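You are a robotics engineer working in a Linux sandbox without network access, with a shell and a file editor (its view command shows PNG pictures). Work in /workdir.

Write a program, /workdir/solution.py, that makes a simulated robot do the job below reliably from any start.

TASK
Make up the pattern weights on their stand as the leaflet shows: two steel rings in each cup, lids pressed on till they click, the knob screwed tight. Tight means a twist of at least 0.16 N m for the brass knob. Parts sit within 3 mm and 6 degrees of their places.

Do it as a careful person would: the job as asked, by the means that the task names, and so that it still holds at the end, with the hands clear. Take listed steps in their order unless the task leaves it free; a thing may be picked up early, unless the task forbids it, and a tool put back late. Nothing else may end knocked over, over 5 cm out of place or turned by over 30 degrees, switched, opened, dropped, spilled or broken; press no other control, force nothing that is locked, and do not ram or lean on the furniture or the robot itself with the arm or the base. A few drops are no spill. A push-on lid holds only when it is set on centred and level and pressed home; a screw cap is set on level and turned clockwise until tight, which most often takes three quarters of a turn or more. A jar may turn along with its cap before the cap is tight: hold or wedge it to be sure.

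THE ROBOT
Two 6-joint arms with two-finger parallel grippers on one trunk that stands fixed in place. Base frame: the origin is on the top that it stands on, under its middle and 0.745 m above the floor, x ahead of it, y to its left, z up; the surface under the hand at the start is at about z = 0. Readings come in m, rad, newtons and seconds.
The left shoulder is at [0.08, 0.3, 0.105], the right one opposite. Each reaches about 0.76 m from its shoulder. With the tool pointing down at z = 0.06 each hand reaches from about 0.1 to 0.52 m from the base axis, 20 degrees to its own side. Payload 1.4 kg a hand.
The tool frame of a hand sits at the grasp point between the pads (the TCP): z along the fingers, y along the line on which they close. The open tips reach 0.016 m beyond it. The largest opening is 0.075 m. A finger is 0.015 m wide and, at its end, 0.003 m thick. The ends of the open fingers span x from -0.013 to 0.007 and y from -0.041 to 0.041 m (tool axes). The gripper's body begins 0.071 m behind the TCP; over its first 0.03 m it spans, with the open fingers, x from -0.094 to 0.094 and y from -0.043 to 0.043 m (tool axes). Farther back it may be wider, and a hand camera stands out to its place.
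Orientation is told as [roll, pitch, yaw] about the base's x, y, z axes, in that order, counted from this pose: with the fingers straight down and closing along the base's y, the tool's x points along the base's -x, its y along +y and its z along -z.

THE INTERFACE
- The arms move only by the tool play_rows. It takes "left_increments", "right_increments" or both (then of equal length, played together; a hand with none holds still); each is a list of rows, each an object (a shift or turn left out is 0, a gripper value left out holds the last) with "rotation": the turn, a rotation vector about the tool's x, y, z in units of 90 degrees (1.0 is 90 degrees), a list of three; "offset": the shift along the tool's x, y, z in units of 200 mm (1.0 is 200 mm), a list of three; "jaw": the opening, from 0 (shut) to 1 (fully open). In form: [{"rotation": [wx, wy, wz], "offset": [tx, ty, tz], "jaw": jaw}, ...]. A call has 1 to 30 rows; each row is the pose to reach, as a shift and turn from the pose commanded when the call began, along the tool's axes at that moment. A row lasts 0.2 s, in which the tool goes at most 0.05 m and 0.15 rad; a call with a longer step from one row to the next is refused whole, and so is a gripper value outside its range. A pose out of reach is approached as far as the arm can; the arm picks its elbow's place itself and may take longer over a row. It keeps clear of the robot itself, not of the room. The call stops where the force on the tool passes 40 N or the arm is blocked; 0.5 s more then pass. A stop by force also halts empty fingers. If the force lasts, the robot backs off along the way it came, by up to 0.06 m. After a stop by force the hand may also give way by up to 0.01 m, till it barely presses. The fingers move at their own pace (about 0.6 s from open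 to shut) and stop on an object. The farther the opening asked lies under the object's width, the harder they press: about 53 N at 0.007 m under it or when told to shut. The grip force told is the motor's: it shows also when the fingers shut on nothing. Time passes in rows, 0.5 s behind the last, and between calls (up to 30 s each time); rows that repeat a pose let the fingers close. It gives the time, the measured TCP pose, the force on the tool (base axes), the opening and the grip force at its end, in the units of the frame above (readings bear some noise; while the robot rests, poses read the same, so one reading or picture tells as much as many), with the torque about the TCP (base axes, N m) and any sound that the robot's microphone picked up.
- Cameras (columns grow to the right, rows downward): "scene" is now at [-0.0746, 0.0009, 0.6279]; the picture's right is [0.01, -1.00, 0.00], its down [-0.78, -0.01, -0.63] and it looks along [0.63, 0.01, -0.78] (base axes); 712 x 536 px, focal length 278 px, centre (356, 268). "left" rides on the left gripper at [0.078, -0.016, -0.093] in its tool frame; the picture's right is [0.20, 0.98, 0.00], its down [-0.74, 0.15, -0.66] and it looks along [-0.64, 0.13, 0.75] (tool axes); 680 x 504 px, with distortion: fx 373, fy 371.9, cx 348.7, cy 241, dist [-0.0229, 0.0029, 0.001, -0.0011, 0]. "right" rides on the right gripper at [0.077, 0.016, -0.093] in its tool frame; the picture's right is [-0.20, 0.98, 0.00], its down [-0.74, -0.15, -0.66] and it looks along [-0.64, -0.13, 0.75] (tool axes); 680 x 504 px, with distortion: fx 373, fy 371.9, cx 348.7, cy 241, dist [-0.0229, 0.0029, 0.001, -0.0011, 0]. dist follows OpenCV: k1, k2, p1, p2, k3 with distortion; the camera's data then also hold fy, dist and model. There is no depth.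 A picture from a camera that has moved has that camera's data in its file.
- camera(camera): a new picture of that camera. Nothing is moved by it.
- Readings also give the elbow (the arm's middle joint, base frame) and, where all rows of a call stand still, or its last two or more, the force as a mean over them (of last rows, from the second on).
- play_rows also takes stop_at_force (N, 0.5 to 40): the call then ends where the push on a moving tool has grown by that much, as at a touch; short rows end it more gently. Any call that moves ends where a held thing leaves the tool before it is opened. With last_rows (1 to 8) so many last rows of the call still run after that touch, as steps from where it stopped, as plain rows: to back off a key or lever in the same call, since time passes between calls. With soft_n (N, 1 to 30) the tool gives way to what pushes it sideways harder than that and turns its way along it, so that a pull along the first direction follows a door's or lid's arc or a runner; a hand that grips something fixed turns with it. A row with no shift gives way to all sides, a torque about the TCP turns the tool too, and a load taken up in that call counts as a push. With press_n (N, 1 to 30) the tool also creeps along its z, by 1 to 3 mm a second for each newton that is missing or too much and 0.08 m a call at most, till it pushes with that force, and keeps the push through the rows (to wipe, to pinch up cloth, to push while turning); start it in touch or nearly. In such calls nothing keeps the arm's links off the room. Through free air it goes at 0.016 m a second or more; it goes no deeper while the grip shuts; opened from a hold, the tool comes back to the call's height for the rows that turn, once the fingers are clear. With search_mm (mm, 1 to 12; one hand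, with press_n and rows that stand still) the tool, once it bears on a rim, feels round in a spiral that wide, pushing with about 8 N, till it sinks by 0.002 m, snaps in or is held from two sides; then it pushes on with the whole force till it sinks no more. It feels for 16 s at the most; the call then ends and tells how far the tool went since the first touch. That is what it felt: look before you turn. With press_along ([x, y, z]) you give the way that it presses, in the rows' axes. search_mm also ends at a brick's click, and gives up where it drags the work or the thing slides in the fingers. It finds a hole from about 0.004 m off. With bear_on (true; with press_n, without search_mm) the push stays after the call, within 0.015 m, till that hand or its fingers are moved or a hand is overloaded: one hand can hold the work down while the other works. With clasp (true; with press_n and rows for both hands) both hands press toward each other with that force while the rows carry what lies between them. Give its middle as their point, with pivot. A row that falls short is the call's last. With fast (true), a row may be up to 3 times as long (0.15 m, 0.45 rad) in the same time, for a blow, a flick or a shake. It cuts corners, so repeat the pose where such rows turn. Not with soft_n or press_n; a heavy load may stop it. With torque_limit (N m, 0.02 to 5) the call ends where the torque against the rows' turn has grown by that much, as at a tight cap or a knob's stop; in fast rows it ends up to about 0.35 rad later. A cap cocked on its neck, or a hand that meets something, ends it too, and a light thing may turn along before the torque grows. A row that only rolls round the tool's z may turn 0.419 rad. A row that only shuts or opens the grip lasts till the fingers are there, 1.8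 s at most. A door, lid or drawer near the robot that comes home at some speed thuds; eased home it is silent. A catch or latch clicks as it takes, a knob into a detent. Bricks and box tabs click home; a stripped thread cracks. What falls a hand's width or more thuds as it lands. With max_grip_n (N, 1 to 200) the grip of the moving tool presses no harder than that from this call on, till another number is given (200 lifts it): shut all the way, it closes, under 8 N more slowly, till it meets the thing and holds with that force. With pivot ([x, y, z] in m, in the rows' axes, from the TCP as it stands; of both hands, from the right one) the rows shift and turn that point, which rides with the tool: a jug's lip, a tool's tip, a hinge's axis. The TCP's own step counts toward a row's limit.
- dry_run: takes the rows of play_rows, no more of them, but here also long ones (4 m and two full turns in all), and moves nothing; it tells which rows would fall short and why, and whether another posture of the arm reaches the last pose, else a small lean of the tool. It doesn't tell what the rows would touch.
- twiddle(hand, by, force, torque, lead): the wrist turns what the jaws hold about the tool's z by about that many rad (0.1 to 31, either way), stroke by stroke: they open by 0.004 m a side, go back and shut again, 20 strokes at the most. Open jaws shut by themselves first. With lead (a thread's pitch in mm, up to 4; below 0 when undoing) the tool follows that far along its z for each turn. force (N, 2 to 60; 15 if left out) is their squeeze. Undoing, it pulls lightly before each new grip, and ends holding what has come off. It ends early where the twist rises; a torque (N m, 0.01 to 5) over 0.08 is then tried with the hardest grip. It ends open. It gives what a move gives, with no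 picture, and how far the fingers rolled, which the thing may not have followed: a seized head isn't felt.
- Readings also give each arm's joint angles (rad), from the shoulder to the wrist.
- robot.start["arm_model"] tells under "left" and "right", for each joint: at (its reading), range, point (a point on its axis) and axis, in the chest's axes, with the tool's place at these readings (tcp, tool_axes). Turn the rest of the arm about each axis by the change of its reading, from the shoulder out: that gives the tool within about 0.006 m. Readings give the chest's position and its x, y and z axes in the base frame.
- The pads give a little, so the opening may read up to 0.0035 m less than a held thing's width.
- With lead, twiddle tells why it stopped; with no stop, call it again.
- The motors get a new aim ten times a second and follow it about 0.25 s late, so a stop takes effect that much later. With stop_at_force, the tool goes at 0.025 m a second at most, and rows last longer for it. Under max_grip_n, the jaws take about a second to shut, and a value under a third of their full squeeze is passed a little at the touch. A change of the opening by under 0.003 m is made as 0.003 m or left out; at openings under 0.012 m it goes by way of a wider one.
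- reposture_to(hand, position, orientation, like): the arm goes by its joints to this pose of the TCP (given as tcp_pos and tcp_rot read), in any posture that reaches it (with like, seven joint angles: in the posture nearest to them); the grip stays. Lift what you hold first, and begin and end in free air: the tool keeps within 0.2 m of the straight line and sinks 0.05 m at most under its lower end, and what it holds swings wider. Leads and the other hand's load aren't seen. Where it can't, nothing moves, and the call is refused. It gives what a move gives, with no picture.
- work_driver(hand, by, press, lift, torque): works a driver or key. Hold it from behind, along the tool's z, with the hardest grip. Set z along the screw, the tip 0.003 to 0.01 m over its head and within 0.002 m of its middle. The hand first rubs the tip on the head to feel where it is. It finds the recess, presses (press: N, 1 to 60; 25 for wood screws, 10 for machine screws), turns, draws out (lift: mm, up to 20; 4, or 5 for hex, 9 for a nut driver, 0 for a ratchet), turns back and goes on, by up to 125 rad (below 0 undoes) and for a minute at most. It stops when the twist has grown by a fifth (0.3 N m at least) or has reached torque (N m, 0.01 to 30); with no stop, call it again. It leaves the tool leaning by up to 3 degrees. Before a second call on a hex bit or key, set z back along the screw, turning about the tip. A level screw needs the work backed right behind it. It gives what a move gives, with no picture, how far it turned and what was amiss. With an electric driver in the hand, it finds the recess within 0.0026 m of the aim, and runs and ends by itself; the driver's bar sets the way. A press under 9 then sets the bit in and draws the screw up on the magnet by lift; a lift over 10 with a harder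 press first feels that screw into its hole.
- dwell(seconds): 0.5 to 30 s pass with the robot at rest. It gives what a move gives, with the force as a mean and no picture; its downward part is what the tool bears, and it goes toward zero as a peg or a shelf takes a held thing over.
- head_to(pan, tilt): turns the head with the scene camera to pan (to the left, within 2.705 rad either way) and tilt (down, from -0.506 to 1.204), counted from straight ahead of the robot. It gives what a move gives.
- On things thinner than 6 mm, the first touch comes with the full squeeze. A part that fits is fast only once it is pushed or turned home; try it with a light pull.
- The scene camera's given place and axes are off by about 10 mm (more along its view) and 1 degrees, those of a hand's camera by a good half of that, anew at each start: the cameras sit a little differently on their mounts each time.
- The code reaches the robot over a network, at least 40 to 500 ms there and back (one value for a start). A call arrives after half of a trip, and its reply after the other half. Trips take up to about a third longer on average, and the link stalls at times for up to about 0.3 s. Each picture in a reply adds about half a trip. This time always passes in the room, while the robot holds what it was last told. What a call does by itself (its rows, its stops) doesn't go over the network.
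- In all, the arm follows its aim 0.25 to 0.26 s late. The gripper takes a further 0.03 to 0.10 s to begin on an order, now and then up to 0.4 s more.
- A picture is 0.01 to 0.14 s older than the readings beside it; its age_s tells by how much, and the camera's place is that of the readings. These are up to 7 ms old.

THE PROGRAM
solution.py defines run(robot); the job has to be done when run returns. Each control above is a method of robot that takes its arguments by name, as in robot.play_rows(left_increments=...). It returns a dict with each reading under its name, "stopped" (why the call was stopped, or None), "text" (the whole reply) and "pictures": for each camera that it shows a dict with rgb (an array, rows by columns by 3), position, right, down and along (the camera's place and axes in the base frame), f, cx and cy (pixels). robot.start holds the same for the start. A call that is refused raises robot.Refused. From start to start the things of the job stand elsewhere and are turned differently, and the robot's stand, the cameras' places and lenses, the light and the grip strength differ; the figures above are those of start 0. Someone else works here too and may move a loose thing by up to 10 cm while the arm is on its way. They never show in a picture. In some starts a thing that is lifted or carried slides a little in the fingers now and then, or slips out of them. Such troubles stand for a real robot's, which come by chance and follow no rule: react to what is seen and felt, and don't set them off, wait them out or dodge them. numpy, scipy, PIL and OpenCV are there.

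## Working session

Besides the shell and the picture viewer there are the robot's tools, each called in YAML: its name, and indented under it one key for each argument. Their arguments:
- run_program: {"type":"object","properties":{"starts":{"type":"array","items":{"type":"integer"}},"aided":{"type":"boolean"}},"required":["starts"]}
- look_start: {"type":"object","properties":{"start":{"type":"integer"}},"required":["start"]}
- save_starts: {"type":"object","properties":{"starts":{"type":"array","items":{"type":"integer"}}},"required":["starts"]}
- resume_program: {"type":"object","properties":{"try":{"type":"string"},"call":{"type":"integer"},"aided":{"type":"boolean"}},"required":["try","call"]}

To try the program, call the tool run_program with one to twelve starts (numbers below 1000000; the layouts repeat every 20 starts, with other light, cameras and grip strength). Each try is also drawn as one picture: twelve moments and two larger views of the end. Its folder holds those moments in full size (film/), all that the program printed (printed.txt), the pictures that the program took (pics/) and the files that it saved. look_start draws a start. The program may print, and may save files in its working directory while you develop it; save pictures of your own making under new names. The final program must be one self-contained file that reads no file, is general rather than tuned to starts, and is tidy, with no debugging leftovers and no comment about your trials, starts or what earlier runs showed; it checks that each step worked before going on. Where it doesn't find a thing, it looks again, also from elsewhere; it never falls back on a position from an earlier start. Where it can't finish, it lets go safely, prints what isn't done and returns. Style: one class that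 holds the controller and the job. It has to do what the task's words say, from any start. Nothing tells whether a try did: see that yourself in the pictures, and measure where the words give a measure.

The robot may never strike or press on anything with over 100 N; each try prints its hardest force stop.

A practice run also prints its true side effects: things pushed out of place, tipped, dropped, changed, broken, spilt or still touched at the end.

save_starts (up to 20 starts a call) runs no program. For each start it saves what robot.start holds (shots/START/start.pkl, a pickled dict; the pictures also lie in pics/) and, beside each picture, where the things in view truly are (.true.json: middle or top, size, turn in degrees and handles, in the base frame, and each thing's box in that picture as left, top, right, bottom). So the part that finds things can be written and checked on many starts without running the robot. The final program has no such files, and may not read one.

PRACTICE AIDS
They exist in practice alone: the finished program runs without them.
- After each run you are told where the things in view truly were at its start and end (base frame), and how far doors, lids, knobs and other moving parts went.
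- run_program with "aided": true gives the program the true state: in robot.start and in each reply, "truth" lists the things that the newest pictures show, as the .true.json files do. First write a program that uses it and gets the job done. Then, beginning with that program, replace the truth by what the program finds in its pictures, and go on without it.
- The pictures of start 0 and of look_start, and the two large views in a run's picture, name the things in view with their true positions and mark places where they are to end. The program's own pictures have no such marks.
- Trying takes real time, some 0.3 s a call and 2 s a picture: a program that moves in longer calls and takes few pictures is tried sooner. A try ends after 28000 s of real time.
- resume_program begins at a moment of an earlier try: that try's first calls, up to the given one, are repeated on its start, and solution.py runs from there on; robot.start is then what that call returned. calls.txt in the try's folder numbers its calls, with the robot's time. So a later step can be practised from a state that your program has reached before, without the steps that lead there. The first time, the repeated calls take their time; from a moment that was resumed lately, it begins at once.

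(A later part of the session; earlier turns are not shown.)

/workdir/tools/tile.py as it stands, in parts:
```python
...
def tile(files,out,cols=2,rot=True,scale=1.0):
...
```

```bash
cd /workdir && cat tools/tile.py; for p in "202 278" "202 354" "203 062" "203 496" "204 381" "208 031" "209 110" "209 204"; do set -- $p; echo "== $1 $2"; ls runs/074_start$1/pics/ | grep png | grep -B5 -A4 "$2_scene" | tr '\n' ' '; echo; done
```

```text
import sys,cv2,numpy as np
def tile(files,out,cols=2,rot=True,scale=1.0):
    ims=[]
    for f in files:
        im=cv2.imread(f) if isinstance(f,str) else f
        if rot and isinstance(f,str) and 'scene' not in f: im=im[::-1,::-1].copy()
        im=cv2.resize(im,(int(680*scale),int(504*scale)),interpolation=cv2.INTER_AREA)
        if isinstance(f,str): cv2.putText(im,f.split('/')[-1][:-4],(5,15),0,0.5,(0,0,255),1)
        ims.append(im)
    while len(ims)%cols: ims.append(ims[0]*0)
    cv2.imwrite(out,np.vstack([np.hstack(ims[i:i+cols]) for i in range(0,len(ims),cols)]))
if __name__=='__main__':
    d=sys.argv[1]; cols=int(sys.argv[2]); sc=float(sys.argv[3])
    import glob
    fs=[]
    for a in sys.argv[4:]: fs+=sorted(glob.glob(f'/workdir/runs/{d}*/pics/{a}*.png'))
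    tile(fs,'/workdir/my/t.png',cols,True,sc)
== 202 278
248_left.png 249_right.png 260_left.png 265_right.png 271_right.png 278_scene.png 281_right.png 283_right.png 289_right.png 294_right.png 
== 202 354
331_right.png 339_right.png 342_right.png 345_right.png 350_left.png 354_scene.png 357_left.png 360_left.png 365_left.png 367_left.png 
== 203 062
047_right.png 050_right.png 052_right.png 055_right.png 059_right.png 062_scene.png 066_right.png 073_left.png 078_left.png 090_left.png 
== 203 496
466_right.png 467_left.png 482_right.png 485_right.png 489_right.png 496_scene.png 498_right.png 500_right.png 504_right.png 508_right.png 
== 204 381
344_left.png 354_left.png 355_right.png 368_left.png 378_left.png 381_scene.png 383_left.png 385_left.png 389_left.png 392_left.png 
== 208 031
013_left.png 017_left.png 020_left.png 023_left.png 027_left.png 031_scene.png 035_left.png 037_left.png 041_left.png 047_right.png 
== 209 110
069_left.png 080_left.png 081_right.png 099_left.png 105_right.png 110_scene.png 113_right.png 116_right.png 123_right.png 129_right.png 
== 209 204
165_right.png 177_right.png 178_left.png 193_right.png 200_left.png 204_scene.png 207_left.png 210_left.png 216_left.png 220_left.png 
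```

```bash
cd /workdir && python3 tools/tile.py 074_start202 4 0.66 009_scene 265_right 271_right 278_scene 281_right 283_right 339_right 345_right 350_left 354_scene 357_left 360_left && cp my/t.png my/t202.png; python3 tools/tile.py 074_start203 4 0.66 010_scene 055_right 059_right 062_scene 066_right 482_right 485_right 489_right 496_scene 498_right 500_right 504_right && cp my/t.png my/t203.png; python3 tools/tile.py 074_start209 4 0.66 009_scene 099_left 105_right 110_scene 113_right 116_right 193_right 200_left 204_scene 207_left 210_left 216_left && cp my/t.png my/t209.png; python3 tools/tile.py 074_start204 3 0.66 009_scene 368_left 378_left 381_scene 383_left 385_left && cp my/t.png my/t204.png;  python3 tools/tile.py 074_start208 3 0.66 009_scene 023_left 027_left 031_scene 035_left 037_left && cp my/t.png my/t208.png; sed -n '268,280p;345,356p' runs/074_start202/calls.txt; echo; sed -n '484,498p' runs/074_start203/calls.txt
```

```text
268 726.0 s play_rows
269 727.5 s play_rows
270 728.9 s play_rows
271 730.9 s play_rows
272 736.5 s play_rows
273 740.3 s play_rows
274 741.9 s play_rows
275 742.1 s camera
276 745.6 s play_rows
277 747.2 s play_rows
278 748.5 s play_rows
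279 748.8 s camera
280 750.8 s play_rows
345 933.0 s play_rows
346 934.3 s play_rows
347 936.3 s play_rows
348 941.9 s play_rows
349 943.5 s play_rows
350 947.3 s play_rows
351 948.8 s play_rows
352 949.1 s camera
353 955.8 s play_rows
354 957.4 s play_rows
355 961.2 s play_rows
356 962.7 s play_rows

484 1366.9 s play_rows
485 1368.9 s play_rows
486 1371.0 s play_rows
487 1376.0 s play_rows
488 1381.7 s play_rows
489 1383.5 s play_rows
490 1388.7 s play_rows
491 1389.2 s camera
492 1390.1 s camera
493 1395.9 s play_rows
494 1400.9 s play_rows
495 1405.8 s play_rows
496 1406.3 s camera
497 1407.2 s camera
498 1409.8 s play_rows
```

View /workdir/my/t202.png

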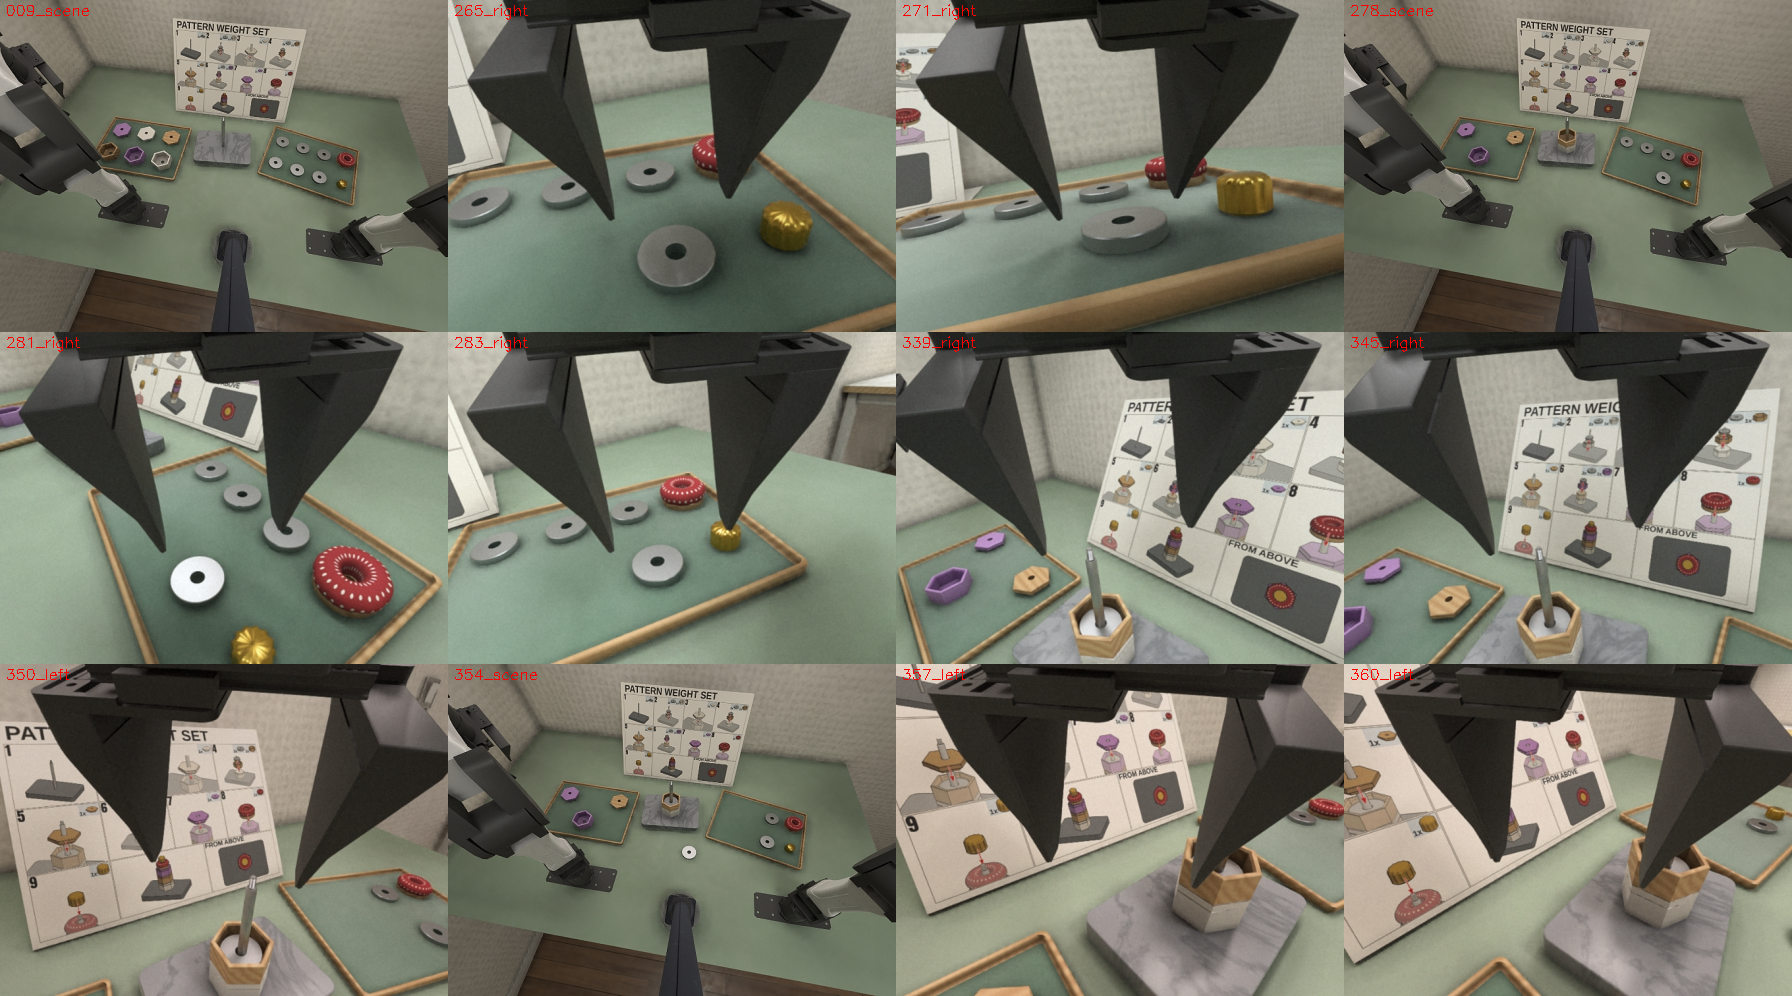

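View /workdir/my/t203.png

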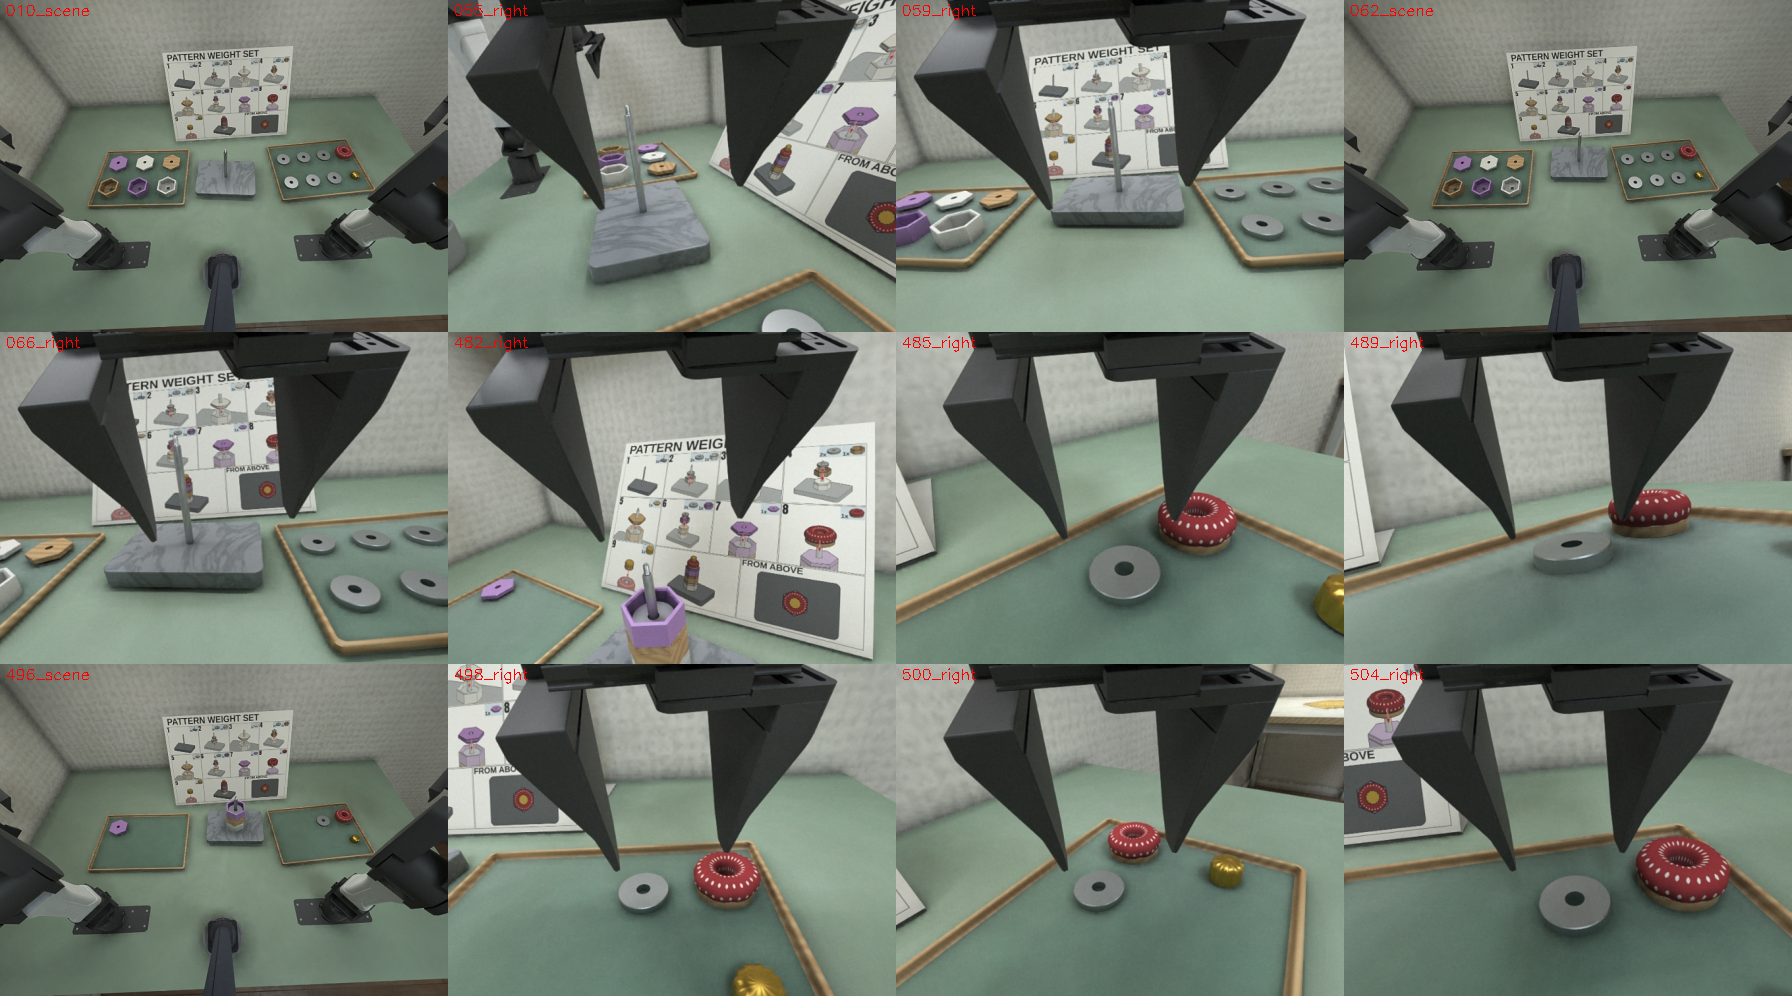

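View /workdir/my/t209.png

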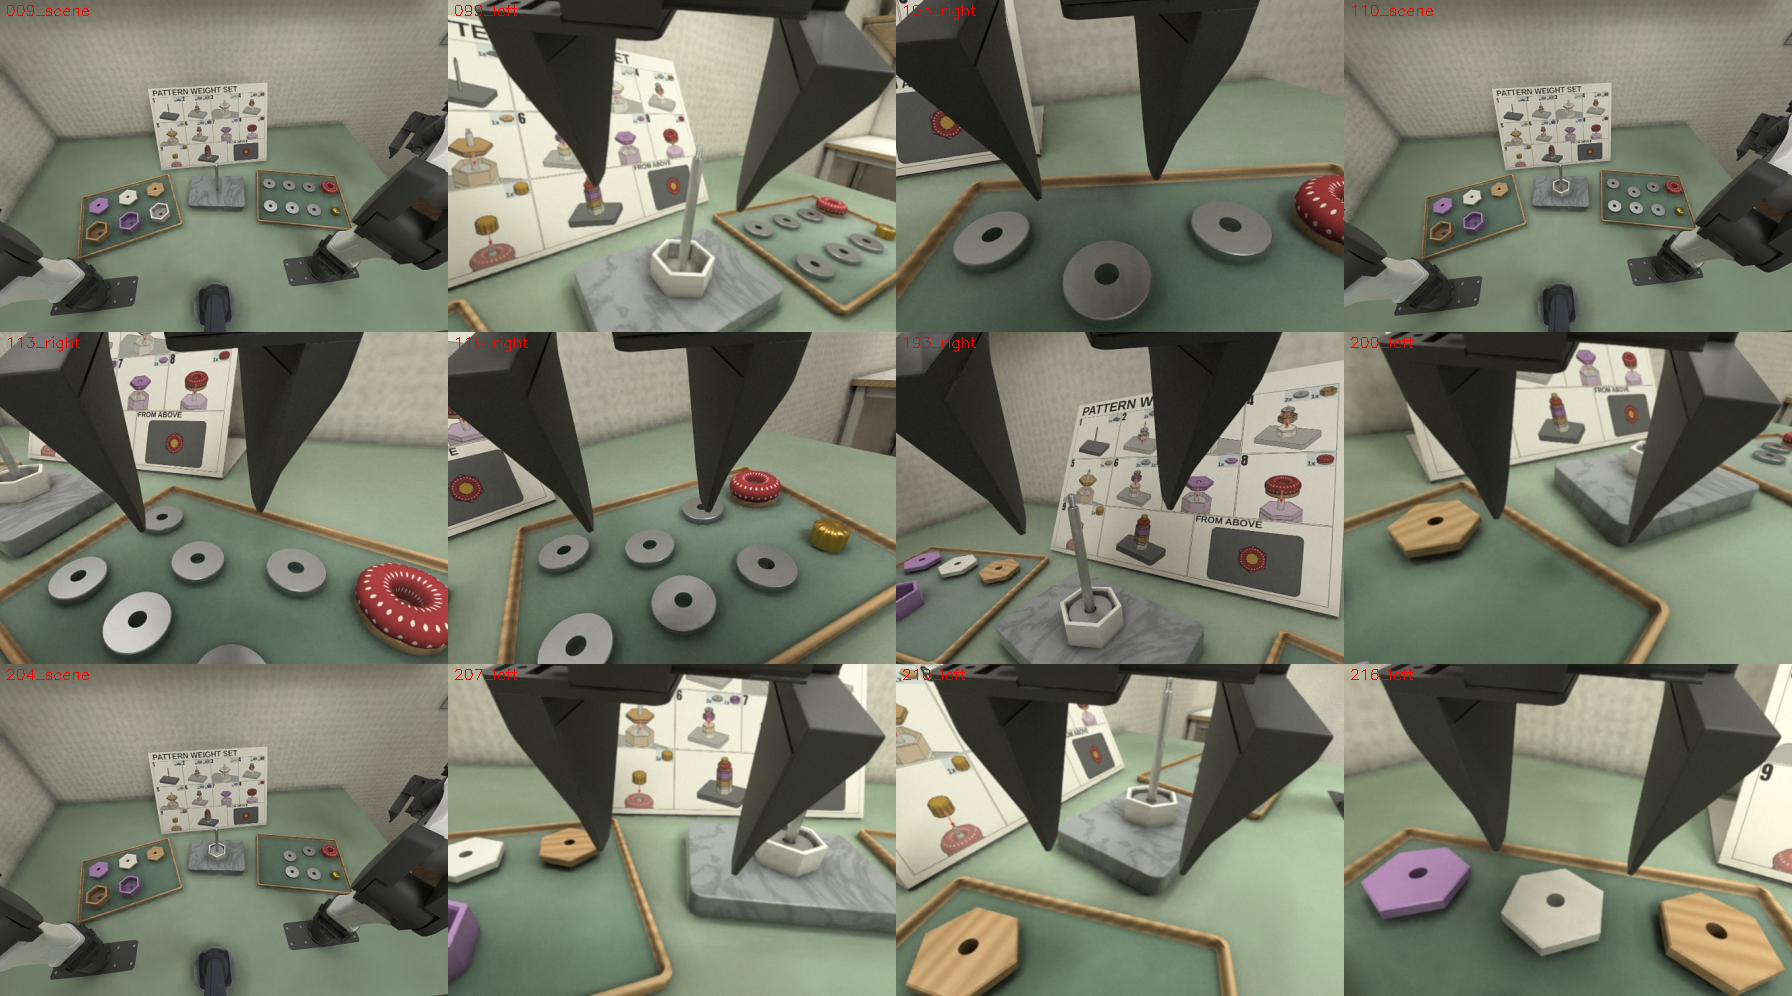

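View /workdir/my/t204.png

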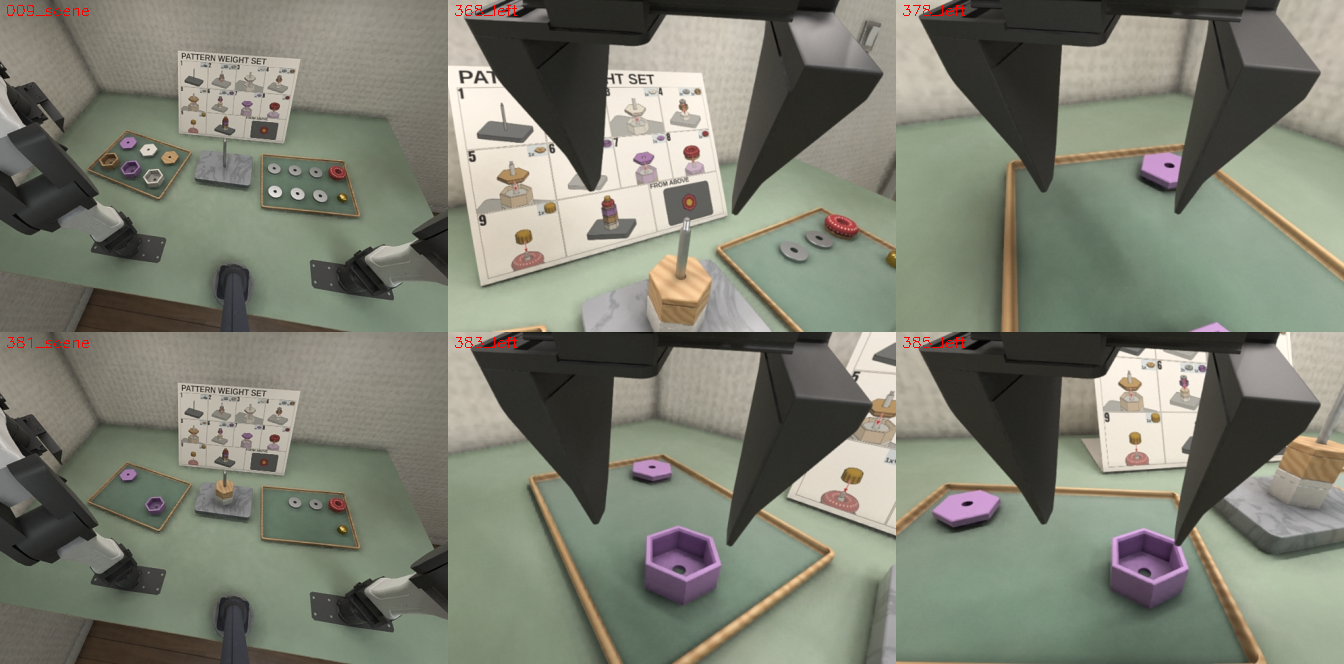

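View /workdir/my/t208.png

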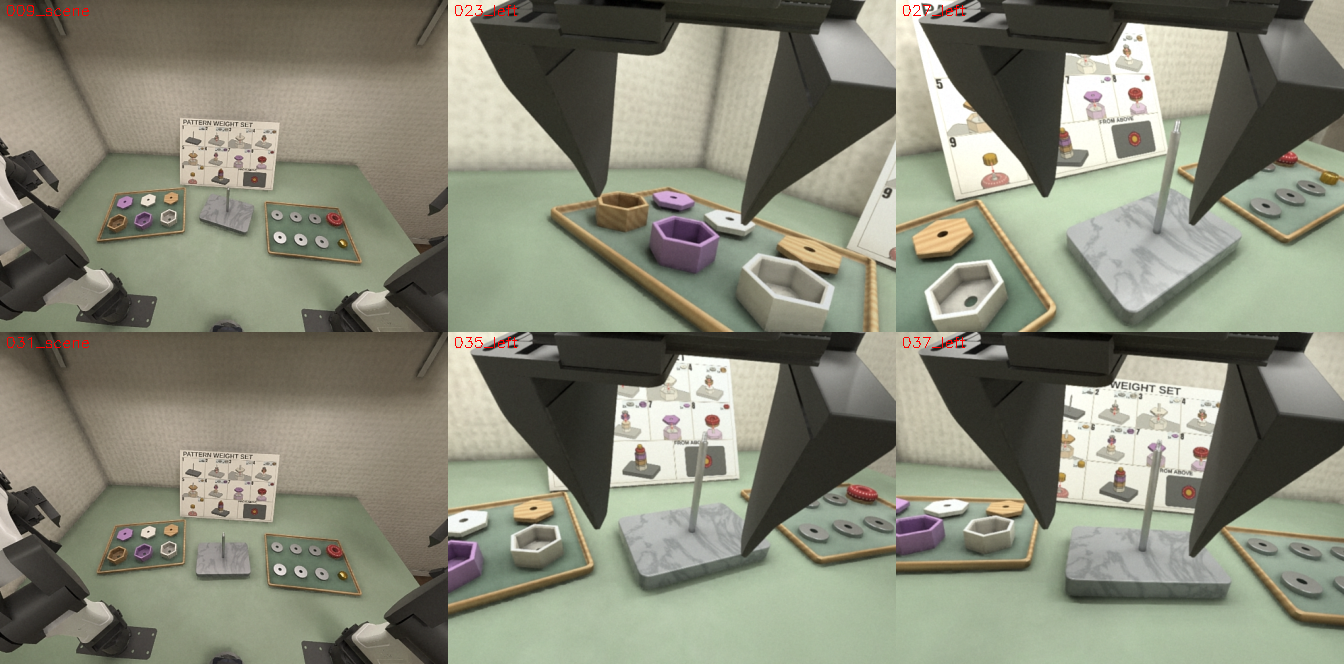

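```bash
cd /workdir && sed -n 890,938p solution.py; echo ......; sed -n 1462,1500p solution.py
```

```text
    def on_base(self, point):
        return np.all(np.abs(apply(np.linalg.inv(self.stand.place), point)[:2]) < [0.095, 0.065])

    def fallen_fits(self, view, kind, points, doubt):
        """Fits of a part that may lean on something at one of the points, or lie on the stand's base."""
        leans = [tilt * toward(angle) for tilt in (0.3, 0.5) for angle in np.arange(8) * np.pi / 4]
        fits = [self.fit_part(view, kind, [pose([*point[:2], 0.011], lean) for lean in leans], doubt)
                for point in points if kind.height < kind.width / 4]
        stack = apply(self.stand.place, lathe([(33, BASE_TOP / MM), (33, self.stack_top / MM)]))
        bare = without(view, cover(view, [stack]))
        ends = [self.fit_part(bare, kind, [pose(apply(self.stand.place, [x, 0, BASE_TOP]))], reach=0.05)
                for x in (-0.045, 0.045)]
        return ([fit for fit in fits if tilt_of(fit.place) > LEANING and faces_camera(view, fit.place)
                 and seen_share(view, kind.shape, fit.place) > 0.8]
                + [fit for fit in ends if self.on_base(fit.place[:3, 3])])

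    def parts_in(self, view, green, doubt, lost=None):
        """The parts that a view shows clearly, each with its fit; a lost one may lie as it has fallen."""
        spots = [spot for spot in colour_spots(view, green) if np.linalg.norm(spot[1] - view.camera[:3, 3]) < 0.4]
        fallen, fits, taken, found = [name for name in KINDS if lost and name.endswith(lost)], [], [], []
        for name, kind in KINDS.items():
            points = [point for hue, point, _ in spots if hue == kind.hue]
            if name in STEPS + fallen:
                fits += [(name, self.fit_part(view, kind, [pose([*point[:2], TRAY_FLOOR])], doubt)) for point in points]
            if name in fallen:
                fits += [(name, fit) for fit in self.fallen_fits(view, kind, points, doubt)]
        for name, fit in sorted(fits, key=lambda entry: -support(entry[1])):
            kind, centre = KINDS[name], fit.place[:3, 3]
            if (fit.quality < 0.7 or not shows_rims(view, kind.shape, fit.place)
                    or name == ('knob' if shows_hole(view, fit.place) else 'upturned knob')
                    or any(flat_distance(centre, point) < 0.03 for point in taken)):
                continue
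            taken.append(centre)
            on_table = green_around(view, green, kind, fit.place) > 0.3
            if seen_share(view, kind.shape, fit.place) > 0.5 and (on_table or name in fallen and self.on_base(centre)):
                found.append((name, fit))
        return found

    def note_part(self, name, place):
        """Enters a part in the map, or gives the entry that it already has."""
        for thing in self.things:
            if thing.name == name and flat_distance(thing.place[:3, 3], place[:3, 3]) < 0.03:
                return thing
        thing = SimpleNamespace(name=name, kind=KINDS[name], place=upright([*place[:2, 3], TRAY_FLOOR], yaw_of(place)))
        self.things.append(thing)
        return thing

    def fit_stand(self, view, reach, doubt=1.0, place=None):
......
        in_hand, kind = arm.held.in_hand, arm.held.kind
        lowest = max((in_hand[2, 3] + ROOT_PLATE) / in_hand[2, 2] + 0.004,
                     self.stack_top + max(0.002 - kind.sinks, 0.007 - kind.pinch) - ROD_TOP)
        sag = 0.0
        for height in (-0.009, -0.022, lowest):
            if not (self.lower(arm, heading, height + sag) or self.wiggle(arm, heading)
                    or self.held_height(arm) < -0.016):
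                return False
            sag = max(height - self.held_height(arm), 0.0) if height < -0.02 else 0.0
        self.release(arm)
        self.leave_rod(arm, heading)
        return True

    def leave_rod(self, arm, heading):
        """Takes the open hand up from the stack and back off the rod, or over its top where the mast is near."""
        self.shift(arm, 0.025 * UP)
        tool, away = tool_pose(arm, arm.aim), 0.02 * UP - 0.07 * toward(heading)
        if self.mast_room(pose(away) @ tool) < 0:
            away = max(ROD_TOP + 0.03 - apply(tool, FINGERTIP)[2], 0.02) * UP
        self.shift(arm, away)

    def mount(self, name, put_on):
        """Fetches a part and puts it onto the rod, anew where it is lost or misses; gives the hand."""
        arm = self.fetch(name)
        for attempt in range(9):
            heading = self.aim(arm)
            if heading is not None and put_on(arm, heading):
                return arm
            where = apply(self.tool(arm), FINGERTIP)
            if flat_distance(where, self.on_rod(0)) < 0.02 and where[2] < ROD_TOP + 2 * HOVER:
                self.shift(arm, (ROD_TOP + 2 * HOVER - where[2]) * UP)
            if not self.holds(arm):
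                self.release(arm)
                if flat_distance(where, self.on_rod(0)) < 0.01 and name != 'knob' and self.inspect(arm, name):
                    return arm
                self.seek(name, where)
                arm = self.fetch(name)
            elif attempt % 3 == 2:
                self.put_down(arm)
```

run_program:
  starts: [210,211,212,213,214,215,216,217,218,219]

```text
start 210: the program ran to its end; ended at 1562 s after 573 calls; force stops 0; side effects: none; picture: runs/075_start210/film.png
truly, at the start (base frame, m): weight stand middle [0.333, 0.073, 0.083], turned -92.0 degrees; weight cup middle [0.29, 0.289, 0.018], turned -73.0 degrees; steel ring middle [0.296, -0.096, 0.009], turned -101.0 degrees; steel ring middle [0.389, -0.114, 0.009], turned -101.0 degrees; steel ring middle [0.283, -0.167, 0.009], turned -101.0 degrees; steel ring middle [0.376, -0.184, 0.009], turned -101.0 degrees; weight cup middle [0.264, 0.377, 0.018], turned -73.0 degrees; steel ring middle [0.269, -0.237, 0.009], turned -101.0 degrees; steel ring middle [0.363, -0.255, 0.009], turned -101.0 degrees; ring pincushion middle [0.35, -0.323, 0.018], turned -101.0 degrees; weight lid middle [0.36, 0.405, 0.012], turned -73.0 degrees; weight lid middle [0.386, 0.317, 0.012], turned -73.0 degrees; weight lid middle [0.333, 0.494, 0.012], turned -73.0 degrees; brass knob middle [0.257, -0.305, 0.015], turned -101.0 degrees; ring tray middle [0.326, -0.208, 0.007], turned -101.0 degrees; cup tray middle [0.312, 0.391, 0.007], turned -73.0 degrees
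truly, at the end (base frame, m): weight stand middle [0.333, 0.073, 0.083], turned -92.0 degrees; weight cup middle [0.333, 0.073, 0.037], turned -92.0 degrees; weight cup middle [0.333, 0.074, 0.072], turned 148.0 degrees; weight cup middle [0.333, 0.073, 0.106], turned 148.0 degrees; ring pincushion middle [0.333, 0.073, 0.14], turned -42.0 degrees; weight lid middle [0.333, 0.073, 0.052], turned -152.0 degrees; weight lid middle [0.333, 0.074, 0.086], turned -152.0 degrees; weight lid middle [0.333, 0.073, 0.121], turned -152.0 degrees; brass knob middle [0.333, 0.073, 0.165], turned -22.0 degrees; cup tray middle [0.312, 0.391, 0.007], turned -73.0 degrees; ring tray middle [0.326, -0.208, 0.007], turned -101.0 degrees

start 211: the program ran to its end; ended at 1749 s after 637 calls; force stops 0; side effects: none; picture: runs/075_start211/film.png
truly, at the start (base frame, m): weight stand middle [0.351, -0.041, 0.083], turned -90.0 degrees; weight cup middle [0.309, 0.153, 0.018], turned -78.0 degrees; steel ring middle [0.29, -0.207, 0.009], turned -87.0 degrees; steel ring middle [0.385, -0.202, 0.009], turned -87.0 degrees; weight cup middle [0.272, 0.333, 0.018], turned -78.0 degrees; steel ring middle [0.293, -0.278, 0.009], turned -87.0 degrees; steel ring middle [0.388, -0.274, 0.009], turned -87.0 degrees; weight cup middle [0.29, 0.243, 0.018], turned -78.0 degrees; steel ring middle [0.297, -0.35, 0.009], turned -87.0 degrees; steel ring middle [0.392, -0.346, 0.009], turned -87.0 degrees; ring pincushion middle [0.395, -0.415, 0.018], turned -87.0 degrees; weight lid middle [0.388, 0.264, 0.012], turned -78.0 degrees; weight lid middle [0.407, 0.173, 0.012], turned -78.0 degrees; weight lid middle [0.369, 0.354, 0.012], turned -78.0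 degrees; brass knob middle [0.3, -0.419, 0.015], turned -87.0 degrees; ring tray middle [0.345, -0.309, 0.007], turned -87.0 degrees
truly, at the end (base frame, m): weight stand middle [0.351, -0.041, 0.083], turned -90.0 degrees; weight cup middle [0.351, -0.04, 0.037], turned -89.0 degrees; weight cup middle [0.351, -0.041, 0.072], turned -90.0 degrees; weight cup middle [0.351, -0.041, 0.106], turned -150.0 degrees; ring pincushion middle [0.35, -0.041, 0.14], turned -27.0 degrees; weight lid middle [0.351, -0.04, 0.052], turned -149.0 degrees; weight lid middle [0.351, -0.041, 0.086], turned -150.0 degrees; weight lid middle [0.351, -0.041, 0.121], turned -150.0 degrees; brass knob middle [0.351, -0.041, 0.165], turned -19.0 degrees; ring tray middle [0.345, -0.309, 0.007], turned -87.0 degrees; cup tray middle [0.339, 0.253, 0.007], turned -78.0 degrees

start 212: the program ran to its end; ended at 1712 s after 591 calls; force stops 0; side effects: none; picture: runs/075_start212/film.png
truly, at the start (base frame, m): weight stand middle [0.338, 0.108, 0.083], turned -90.0 degrees; weight cup middle [0.322, 0.354, 0.018], turned -98.0 degrees; steel ring middle [0.281, -0.051, 0.009], turned -90.0 degrees; steel ring middle [0.376, -0.052, 0.009], turned -90.0 degrees; weight cup middle [0.348, 0.536, 0.018], turned -98.0 degrees; steel ring middle [0.281, -0.123, 0.009], turned -90.0 degrees; steel ring middle [0.376, -0.124, 0.009], turned -90.0 degrees; weight cup middle [0.335, 0.445, 0.018], turned -98.0 degrees; steel ring middle [0.28, -0.195, 0.009], turned -90.0 degrees; steel ring middle [0.375, -0.196, 0.009], turned -90.0 degrees; ring pincushion middle [0.375, -0.265, 0.018], turned -90.0 degrees; weight lid middle [0.434, 0.431, 0.012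], turned -98.0 degrees; weight lid middle [0.421, 0.34, 0.012], turned -98.0 degrees; weight lid middle [0.447, 0.522, 0.012], turned -98.0 degrees; brass knob middle [0.28, -0.264, 0.015], turned -90.0 degrees; cup tray middle [0.384, 0.438, 0.007], turned -98.0 degrees
truly, at the end (base frame, m): weight stand middle [0.338, 0.108, 0.083], turned -90.0 degrees; weight cup middle [0.338, 0.108, 0.037], turned -151.0 degrees; weight cup middle [0.338, 0.108, 0.072], turned 151.0 degrees; weight cup middle [0.338, 0.109, 0.106], turned 151.0 degrees; ring pincushion middle [0.338, 0.108, 0.14], turned -40.0 degrees; weight lid middle [0.338, 0.108, 0.052], turned 149.0 degrees; weight lid middle [0.338, 0.108, 0.086], turned -149.0 degrees; weight lid middle [0.338, 0.109, 0.121], turned 152.0 degrees; brass knob middle [0.338, 0.108, 0.165], turned -19.0 degrees; cup tray middle [0.384, 0.438, 0.007], turned -98.0 degrees; ring tray middle [0.331, -0.157, 0.007], turned -90.0 degrees

start 213: the program ran to its end; ended at 1616 s after 603 calls; force stops 0; side effects: none; picture: runs/075_start213/film.png
truly, at the start (base frame, m): weight stand middle [0.341, 0.146, 0.083], turned -94.0 degrees; weight cup middle [0.302, 0.33, 0.018], turned -93.0 degrees; steel ring middle [0.32, -0.053, 0.009], turned -101.0 degrees; steel ring middle [0.414, -0.071, 0.009], turned -101.0 degrees; steel ring middle [0.307, -0.124, 0.009], turned -101.0 degrees; steel ring middle [0.4, -0.142, 0.009], turned -101.0 degrees; weight cup middle [0.307, 0.422, 0.018], turned -93.0 degrees; steel ring middle [0.293, -0.195, 0.009], turned -101.0 degrees; steel ring middle [0.387, -0.212, 0.009], turned -101.0 degrees; ring pincushion middle [0.374, -0.28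, 0.018], turned -101.0 degrees; weight lid middle [0.407, 0.417, 0.012], turned -93.0 degrees; weight lid middle [0.402, 0.325, 0.012], turned -93.0 degrees; weight lid middle [0.411, 0.509, 0.012], turned -93.0 degrees; brass knob middle [0.281, -0.262, 0.015], turned -101.0 degrees; cup tray middle [0.357, 0.419, 0.007], turned -93.0 degrees; ring tray middle [0.35, -0.166, 0.007], turned -101.0 degrees
truly, at the end (base frame, m): weight stand middle [0.342, 0.146, 0.083], turned -94.0 degrees; weight cup middle [0.341, 0.145, 0.037], turned -154.0 degrees; weight cup middle [0.342, 0.146, 0.072], turned -154.0 degrees; weight cup middle [0.342, 0.146, 0.106], turned -154.0 degrees; ring pincushion middle [0.342, 0.145, 0.14], turned -44.0 degrees; weight lid middle [0.341, 0.145, 0.052], turned -154.0 degrees; weight lid middle [0.342, 0.146, 0.086], turned -94.0 degrees; weight lid middle [0.342, 0.146, 0.121], turned -154.0 degrees; brass knob middle [0.342, 0.146, 0.165], turned -23.0 degrees; cup tray middle [0.357, 0.419, 0.007], turned -93.0 degrees; ring tray middle [0.35, -0.165, 0.007], turned -101.0 degrees

start 214: the program ran to its end; ended at 1617 s after 583 calls; force stops 0; side effects: none; picture: runs/075_start214/film.png
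truly, at the start (base frame, m): weight stand middle [0.328, -0.024, 0.083], turned -74.0 degrees; weight cup middle [0.258, 0.169, 0.018], turned -93.0 degrees; steel ring middle [0.274, -0.22, 0.009], turned -94.0 degrees; steel ring middle [0.369, -0.226, 0.009], turned -94.0 degrees; weight cup middle [0.266, 0.353, 0.018], turned -93.0 degrees; steel ring middle [0.27, -0.292, 0.009], turned -94.0 degrees; steel ring middle [0.365, -0.298, 0.009], turned -94.0 degrees; weight cup middle [0.262, 0.261, 0.018], turned -93.0 degrees; steel ring middle [0.265, -0.364, 0.009], turned -94.0 degrees; steel ring middle [0.36, -0.37, 0.009], turned -94.0 degrees; ring pincushion middle [0.356, -0.438, 0.018], turned -94.0 degrees; weight lid middle [0.362, 0.256, 0.012], turned -93.0 degrees; weight lid middle [0.358, 0.164, 0.012], turned -93.0 degrees; weight lid middle [0.366, 0.348, 0.012], turned -93.0 degrees; ring tray middle [0.318, -0.328, 0.007], turned -94.0 degrees; cup tray middle [0.312, 0.258, 0.007], turned -93.0 degrees
truly, at the end (base frame, m): weight stand middle [0.328, -0.024, 0.083], turned -74.0 degrees; weight cup middle [0.328, -0.024, 0.037], turned -134.0 degrees; weight cup middle [0.328, -0.023, 0.072], turned 167.0 degrees; weight cup middle [0.328, -0.024, 0.106], turned -74.0 degrees; ring pincushion middle [0.327, -0.024, 0.14], turned -23.0 degrees; weight lid middle [0.328, -0.024, 0.052], turned -134.0 degrees; weight lid middle [0.328, -0.023, 0.086], turned -133.0 degrees; weight lid middle [0.328, -0.024, 0.121], turned -133.0 degrees; brass knob middle [0.328, -0.024, 0.165], turned 4.0 degrees; ring tray middle [0.318, -0.328, 0.007], turned -94.0 degrees; cup tray middle [0.312, 0.258, 0.007], turned -93.0 degrees

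start 215: the program ran to its end; ended at 1792 s after 608 calls; force stops 0; side effects: none; picture: runs/075_start215/film.png
truly, at the start (base frame, m): weight stand middle [0.378, 0.081, 0.083], turned -93.0 degrees; weight cup middle [0.298, 0.271, 0.018], turned -91.0 degrees; steel ring middle [0.272, -0.144, 0.009], turned -71.0 degrees; steel ring middle [0.362, -0.113, 0.009], turned -71.0 degrees; weight cup middle [0.302, 0.455, 0.018], turned -91.0 degrees; steel ring middle [0.295, -0.212, 0.009], turned -71.0 degrees; steel ring middle [0.385, -0.182, 0.009], turned -71.0 degrees; weight cup middle [0.3, 0.363, 0.018], turned -91.0 degrees; steel ring middle [0.319, -0.281, 0.009], turned -71.0 degrees; steel ring middle [0.409, -0.25, 0.009], turned -71.0 degrees; ring pincushion middle [0.431, -0.315, 0.018], turned -71.0 degrees; weight lid middle [0.4, 0.362, 0.012], turned -91.0 degrees; weight lid middle [0.398, 0.27, 0.012], turned -91.0 degrees; weight lid middle [0.402, 0.454, 0.012], turned -91.0 degrees; brass knob middle [0.341, -0.346, 0.015], turned -71.0 degrees; cup tray middle [0.35, 0.363, 0.007], turned -91.0 degrees
truly, at the end (base frame, m): weight stand middle [0.378, 0.081, 0.083], turned -93.0 degrees; weight cup middle [0.378, 0.081, 0.037], turned -154.0 degrees; weight cup middle [0.378, 0.081, 0.072], turned 146.0 degrees; weight cup middle [0.378, 0.082, 0.106], turned 146.0 degrees; ring pincushion middle [0.378, 0.081, 0.14], turned -16.0 degrees; weight lid middle [0.378, 0.081, 0.052], turned -154.0 degrees; weight lid middle [0.378, 0.081, 0.086], turned -154.0 degrees; weight lid middle [0.378, 0.082, 0.121], turned -153.0 degrees; brass knob middle [0.378, 0.081, 0.165], turned -12.0 degrees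; cup tray middle [0.35, 0.363, 0.007], turned -91.0 degrees; ring tray middle [0.353, -0.227, 0.007], turned -71.0 degrees

start 216: the program ran to its end; ended at 1739 s after 617 calls; force stops 0; side effects: none; picture: runs/075_start216/film.png
truly, at the start (base frame, m): weight stand middle [0.392, -0.048, 0.083], turned -92.0 degrees; weight cup middle [0.277, 0.17, 0.018], turned -107.0 degrees; steel ring middle [0.321, -0.227, 0.009], turned -97.0 degrees; steel ring middle [0.416, -0.239, 0.009], turned -97.0 degrees; weight cup middle [0.331, 0.345, 0.018], turned -107.0 degrees; steel ring middle [0.313, -0.299, 0.009], turned -97.0 degrees; steel ring middle [0.407, -0.31, 0.009], turned -97.0 degrees; weight cup middle [0.304, 0.257, 0.018], turned -107.0 degrees; steel ring middle [0.304, -0.37, 0.009], turned -97.0 degrees; steel ring middle [0.398, -0.382, 0.009], turned -97.0 degrees; ring pincushion middle [0.39, -0.45, 0.018], turned -97.0 degrees; weight lid middle [0.4, 0.228, 0.012], turned -107.0 degrees; weight lid middle [0.373, 0.14, 0.012], turned -107.0 degrees; weight lid middle [0.427, 0.316, 0.012], turned -107.0 degrees; brass knob middle [0.295, -0.439, 0.015], turned -97.0 degrees; cup tray middle [0.352, 0.243, 0.007], turned -107.0 degrees
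truly, at the end (base frame, m): weight stand middle [0.392, -0.048, 0.083], turned -92.0 degrees; weight cup middle [0.393, -0.049, 0.037], turned -151.0 degrees; weight cup middle [0.393, -0.048, 0.072], turned -152.0 degrees; weight cup middle [0.392, -0.048, 0.106], turned 148.0 degrees; ring pincushion middle [0.392, -0.048, 0.14], turned -36.0 degrees; weight lid middle [0.393, -0.049, 0.052], turned -151.0 degrees; weight lid middle [0.393, -0.048, 0.086], turned -153.0 degrees; weight lid middle [0.392, -0.048, 0.121], turned -152.0 degrees; brass knob middle [0.392, -0.048, 0.165], turned -30.0 degrees; ring tray middle [0.358, -0.338, 0.007], turned -97.0 degrees; cup tray middle [0.352, 0.243, 0.007], turned -107.0 degrees

start 217: the program ran to its end; ended at 1631 s after 582 calls; force stops 0; side effects: none; picture: runs/075_start217/film.png
truly, at the start (base frame, m): weight stand middle [0.338, 0.038, 0.083], turned -100.0 degrees; weight cup middle [0.267, 0.246, 0.018], turned -81.0 degrees; steel ring middle [0.271, -0.152, 0.009], turned -97.0 degrees; steel ring middle [0.366, -0.164, 0.009], turned -97.0 degrees; steel ring middle [0.263, -0.224, 0.009], turned -97.0 degrees; steel ring middle [0.357, -0.235, 0.009], turned -97.0 degrees; weight cup middle [0.252, 0.337, 0.018], turned -81.0 degrees; steel ring middle [0.254, -0.295, 0.009], turned -97.0 degrees; steel ring middle [0.348, -0.307, 0.009], turned -97.0 degrees; ring pincushion middle [0.34, -0.375, 0.018], turned -97.0 degrees; weight lid middle [0.35, 0.353, 0.012], turned -81.0 degrees; weight lid middle [0.366, 0.262, 0.012], turned -81.0 degrees; weight lid middle [0.335, 0.444, 0.012], turned -81.0 degrees; brass knob middle [0.246, -0.364, 0.015],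 turned -97.0 degrees; cup tray middle [0.301, 0.345, 0.007], turned -81.0 degrees; ring tray middle [0.308, -0.263, 0.007], turned -97.0 degrees
truly, at the end (base frame, m): weight stand middle [0.338, 0.038, 0.083], turned -100.0 degrees; weight cup middle [0.338, 0.039, 0.037], turned 141.0 degrees; weight cup middle [0.337, 0.038, 0.072], turned 142.0 degrees; weight cup middle [0.337, 0.038, 0.106], turned 140.0 degrees; ring pincushion middle [0.337, 0.038, 0.14], turned -29.0 degrees; weight lid middle [0.338, 0.039, 0.052], turned -159.0 degrees; weight lid middle [0.337, 0.038, 0.086], turned -158.0 degrees; weight lid middle [0.337, 0.038, 0.121], turned -159.0 degrees; brass knob middle [0.338, 0.038, 0.165], turned 13.0 degrees; cup tray middle [0.301, 0.345, 0.007], turned -81.0 degrees; ring tray middle [0.308, -0.263, 0.007], turned -97.0 degrees

start 218: the program ran to its end; ended at 1647 s after 619 calls; force stops 0; side effects: none; picture: runs/075_start218/film.png
truly, at the start (base frame, m): weight stand middle [0.389, 0.074, 0.083], turned -53.0 degrees; weight cup middle [0.279, 0.291, 0.018], turned -97.0 degrees; steel ring middle [0.286, -0.142, 0.009], turned -83.0 degrees; steel ring middle [0.38, -0.13, 0.009], turned -83.0 degrees; weight cup middle [0.3, 0.474, 0.018], turned -97.0 degrees; steel ring middle [0.295, -0.214, 0.009], turned -83.0 degrees; steel ring middle [0.389, -0.201, 0.009], turned -83.0 degrees; weight cup middle [0.29, 0.382, 0.018], turned -97.0 degrees; steel ring middle [0.304, -0.285, 0.009], turned -83.0 degrees; steel ring middle [0.399, -0.273, 0.009], turned -83.0 degrees; ring pincushion middle [0.407, -0.341, 0.018], turned -83.0 degrees; weight lid middle [0.389, 0.371, 0.012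], turned -97.0 degrees; weight lid middle [0.378, 0.279, 0.012], turned -97.0 degrees; weight lid middle [0.399, 0.462, 0.012], turned -97.0 degrees; brass knob middle [0.313, -0.353, 0.015], turned -83.0 degrees; ring tray middle [0.349, -0.24, 0.007], turned -83.0 degrees
truly, at the end (base frame, m): weight stand middle [0.389, 0.075, 0.083], turned -53.0 degrees; weight cup middle [0.389, 0.075, 0.037], turned -173.0 degrees; weight cup middle [0.389, 0.074, 0.072], turned -172.0 degrees; weight cup middle [0.39, 0.075, 0.106], turned -113.0 degrees; ring pincushion middle [0.39, 0.074, 0.14], turned -22.0 degrees; weight lid middle [0.389, 0.075, 0.052], turned -113.0 degrees; weight lid middle [0.389, 0.074, 0.086], turned -111.0 degrees; weight lid middle [0.39, 0.075, 0.121], turned -172.0 degrees; brass knob middle [0.389, 0.075, 0.165], turned -22.0 degrees; cup tray middle [0.339, 0.376, 0.007], turned -97.0 degrees; ring tray middle [0.349, -0.24, 0.007], turned -83.0 degrees

start 219: the program ran to its end; ended at 1562 s after 598 calls; force stops 0; side effects: none; picture: runs/075_start219/film.png
truly, at the start (base frame, m): weight stand middle [0.383, -0.03, 0.083], turned -113.0 degrees; weight cup middle [0.324, 0.202, 0.018], turned -91.0 degrees; steel ring middle [0.294, -0.205, 0.009], turned -90.0 degrees; steel ring middle [0.389, -0.205, 0.009], turned -90.0 degrees; weight cup middle [0.326, 0.386, 0.018], turned -91.0 degrees; steel ring middle [0.294, -0.277, 0.009], turned -90.0 degrees; steel ring middle [0.389, -0.277, 0.009], turned -90.0 degrees; weight cup middle [0.325, 0.294, 0.018], turned -91.0 degrees; steel ring middle [0.295, -0.349, 0.009], turned -90.0 degrees; steel ring middle [0.39, -0.349, 0.009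], turned -90.0 degrees; ring pincushion middle [0.39, -0.418, 0.018], turned -90.0 degrees; weight lid middle [0.425, 0.293, 0.012], turned -91.0 degrees; weight lid middle [0.424, 0.201, 0.012], turned -91.0 degrees; weight lid middle [0.426, 0.385, 0.012], turned -91.0 degrees; brass knob middle [0.295, -0.418, 0.015], turned -90.0 degrees; cup tray middle [0.375, 0.293, 0.007], turned -91.0 degrees
truly, at the end (base frame, m): weight stand middle [0.383, -0.03, 0.083], turned -113.0 degrees; weight cup middle [0.383, -0.03, 0.037], turned -113.0 degrees; weight cup middle [0.383, -0.03, 0.072], turned -115.0 degrees; weight cup middle [0.383, -0.03, 0.106], turned -112.0 degrees; ring pincushion middle [0.383, -0.031, 0.14], turned -31.0 degrees; weight lid middle [0.383, -0.03, 0.052], turned -113.0 degrees; weight lid middle [0.383, -0.03, 0.086], turned -115.0 degrees; weight lid middle [0.383, -0.03, 0.121], turned -112.0 degrees; brass knob middle [0.383, -0.03, 0.165], turned -23.0 degrees; ring tray middle [0.345, -0.31, 0.007], turned -90.0 degrees; cup tray middle [0.375, 0.293, 0.007], turned -91.0 degrees
```

```bash
cd /workdir && cmp solution.py my/final_v3.py && cmp solution.py runs/075_start210/solution.py && echo same; for d in runs/075_start*; do echo "== $d: printed $(wc -c < $d/printed.txt) bytes; scene: $(ls $d/pics/ | grep scene.png | tr '\n' ' ')"; done
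python3 - <<'E'
import glob,sys,os
sys.path.insert(0,'tools')
from tile import tile
rows=[]
for d in sorted(glob.glob('runs/075_start*')):
    fs=sorted(glob.glob(d+'/pics/*.png'))
    sc=[i for i,f in enumerate(fs) if 'scene' in f][2:]
    first=[f for f in fs if 'scene' in f][1]
    for i in sc:
        rows.append([first]+fs[i-3:i+2])
        print(d[-3:],[os.path.basename(f)[:-4] for f in rows[-1]])
for k in range(0,len(rows),4):
    tile(sum(rows[k:k+4],[]),f'my/u{k//4}.png',6,True,0.48)
print(len(rows))
E
```

```text
same
== runs/075_start210: printed 0 bytes; scene: 000_scene.png 009_scene.png 
== runs/075_start211: printed 0 bytes; scene: 000_scene.png 009_scene.png 
== runs/075_start212: printed 0 bytes; scene: 000_scene.png 009_scene.png 
== runs/075_start213: printed 0 bytes; scene: 000_scene.png 008_scene.png 
== runs/075_start214: printed 0 bytes; scene: 000_scene.png 009_scene.png 
== runs/075_start215: printed 0 bytes; scene: 000_scene.png 008_scene.png 070_scene.png 
== runs/075_start216: printed 0 bytes; scene: 000_scene.png 009_scene.png 
== runs/075_start217: printed 0 bytes; scene: 000_scene.png 009_scene.png 
== runs/075_start218: printed 0 bytes; scene: 000_scene.png 008_scene.png 189_scene.png 
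== runs/075_start219: printed 0 bytes; scene: 000_scene.png 009_scene.png 
215 ['008_scene', '053_right', '057_right', '065_left', '070_scene', '073_left']
218 ['008_scene', '162_left', '178_right', '184_left', '189_scene', '192_left']
2
```

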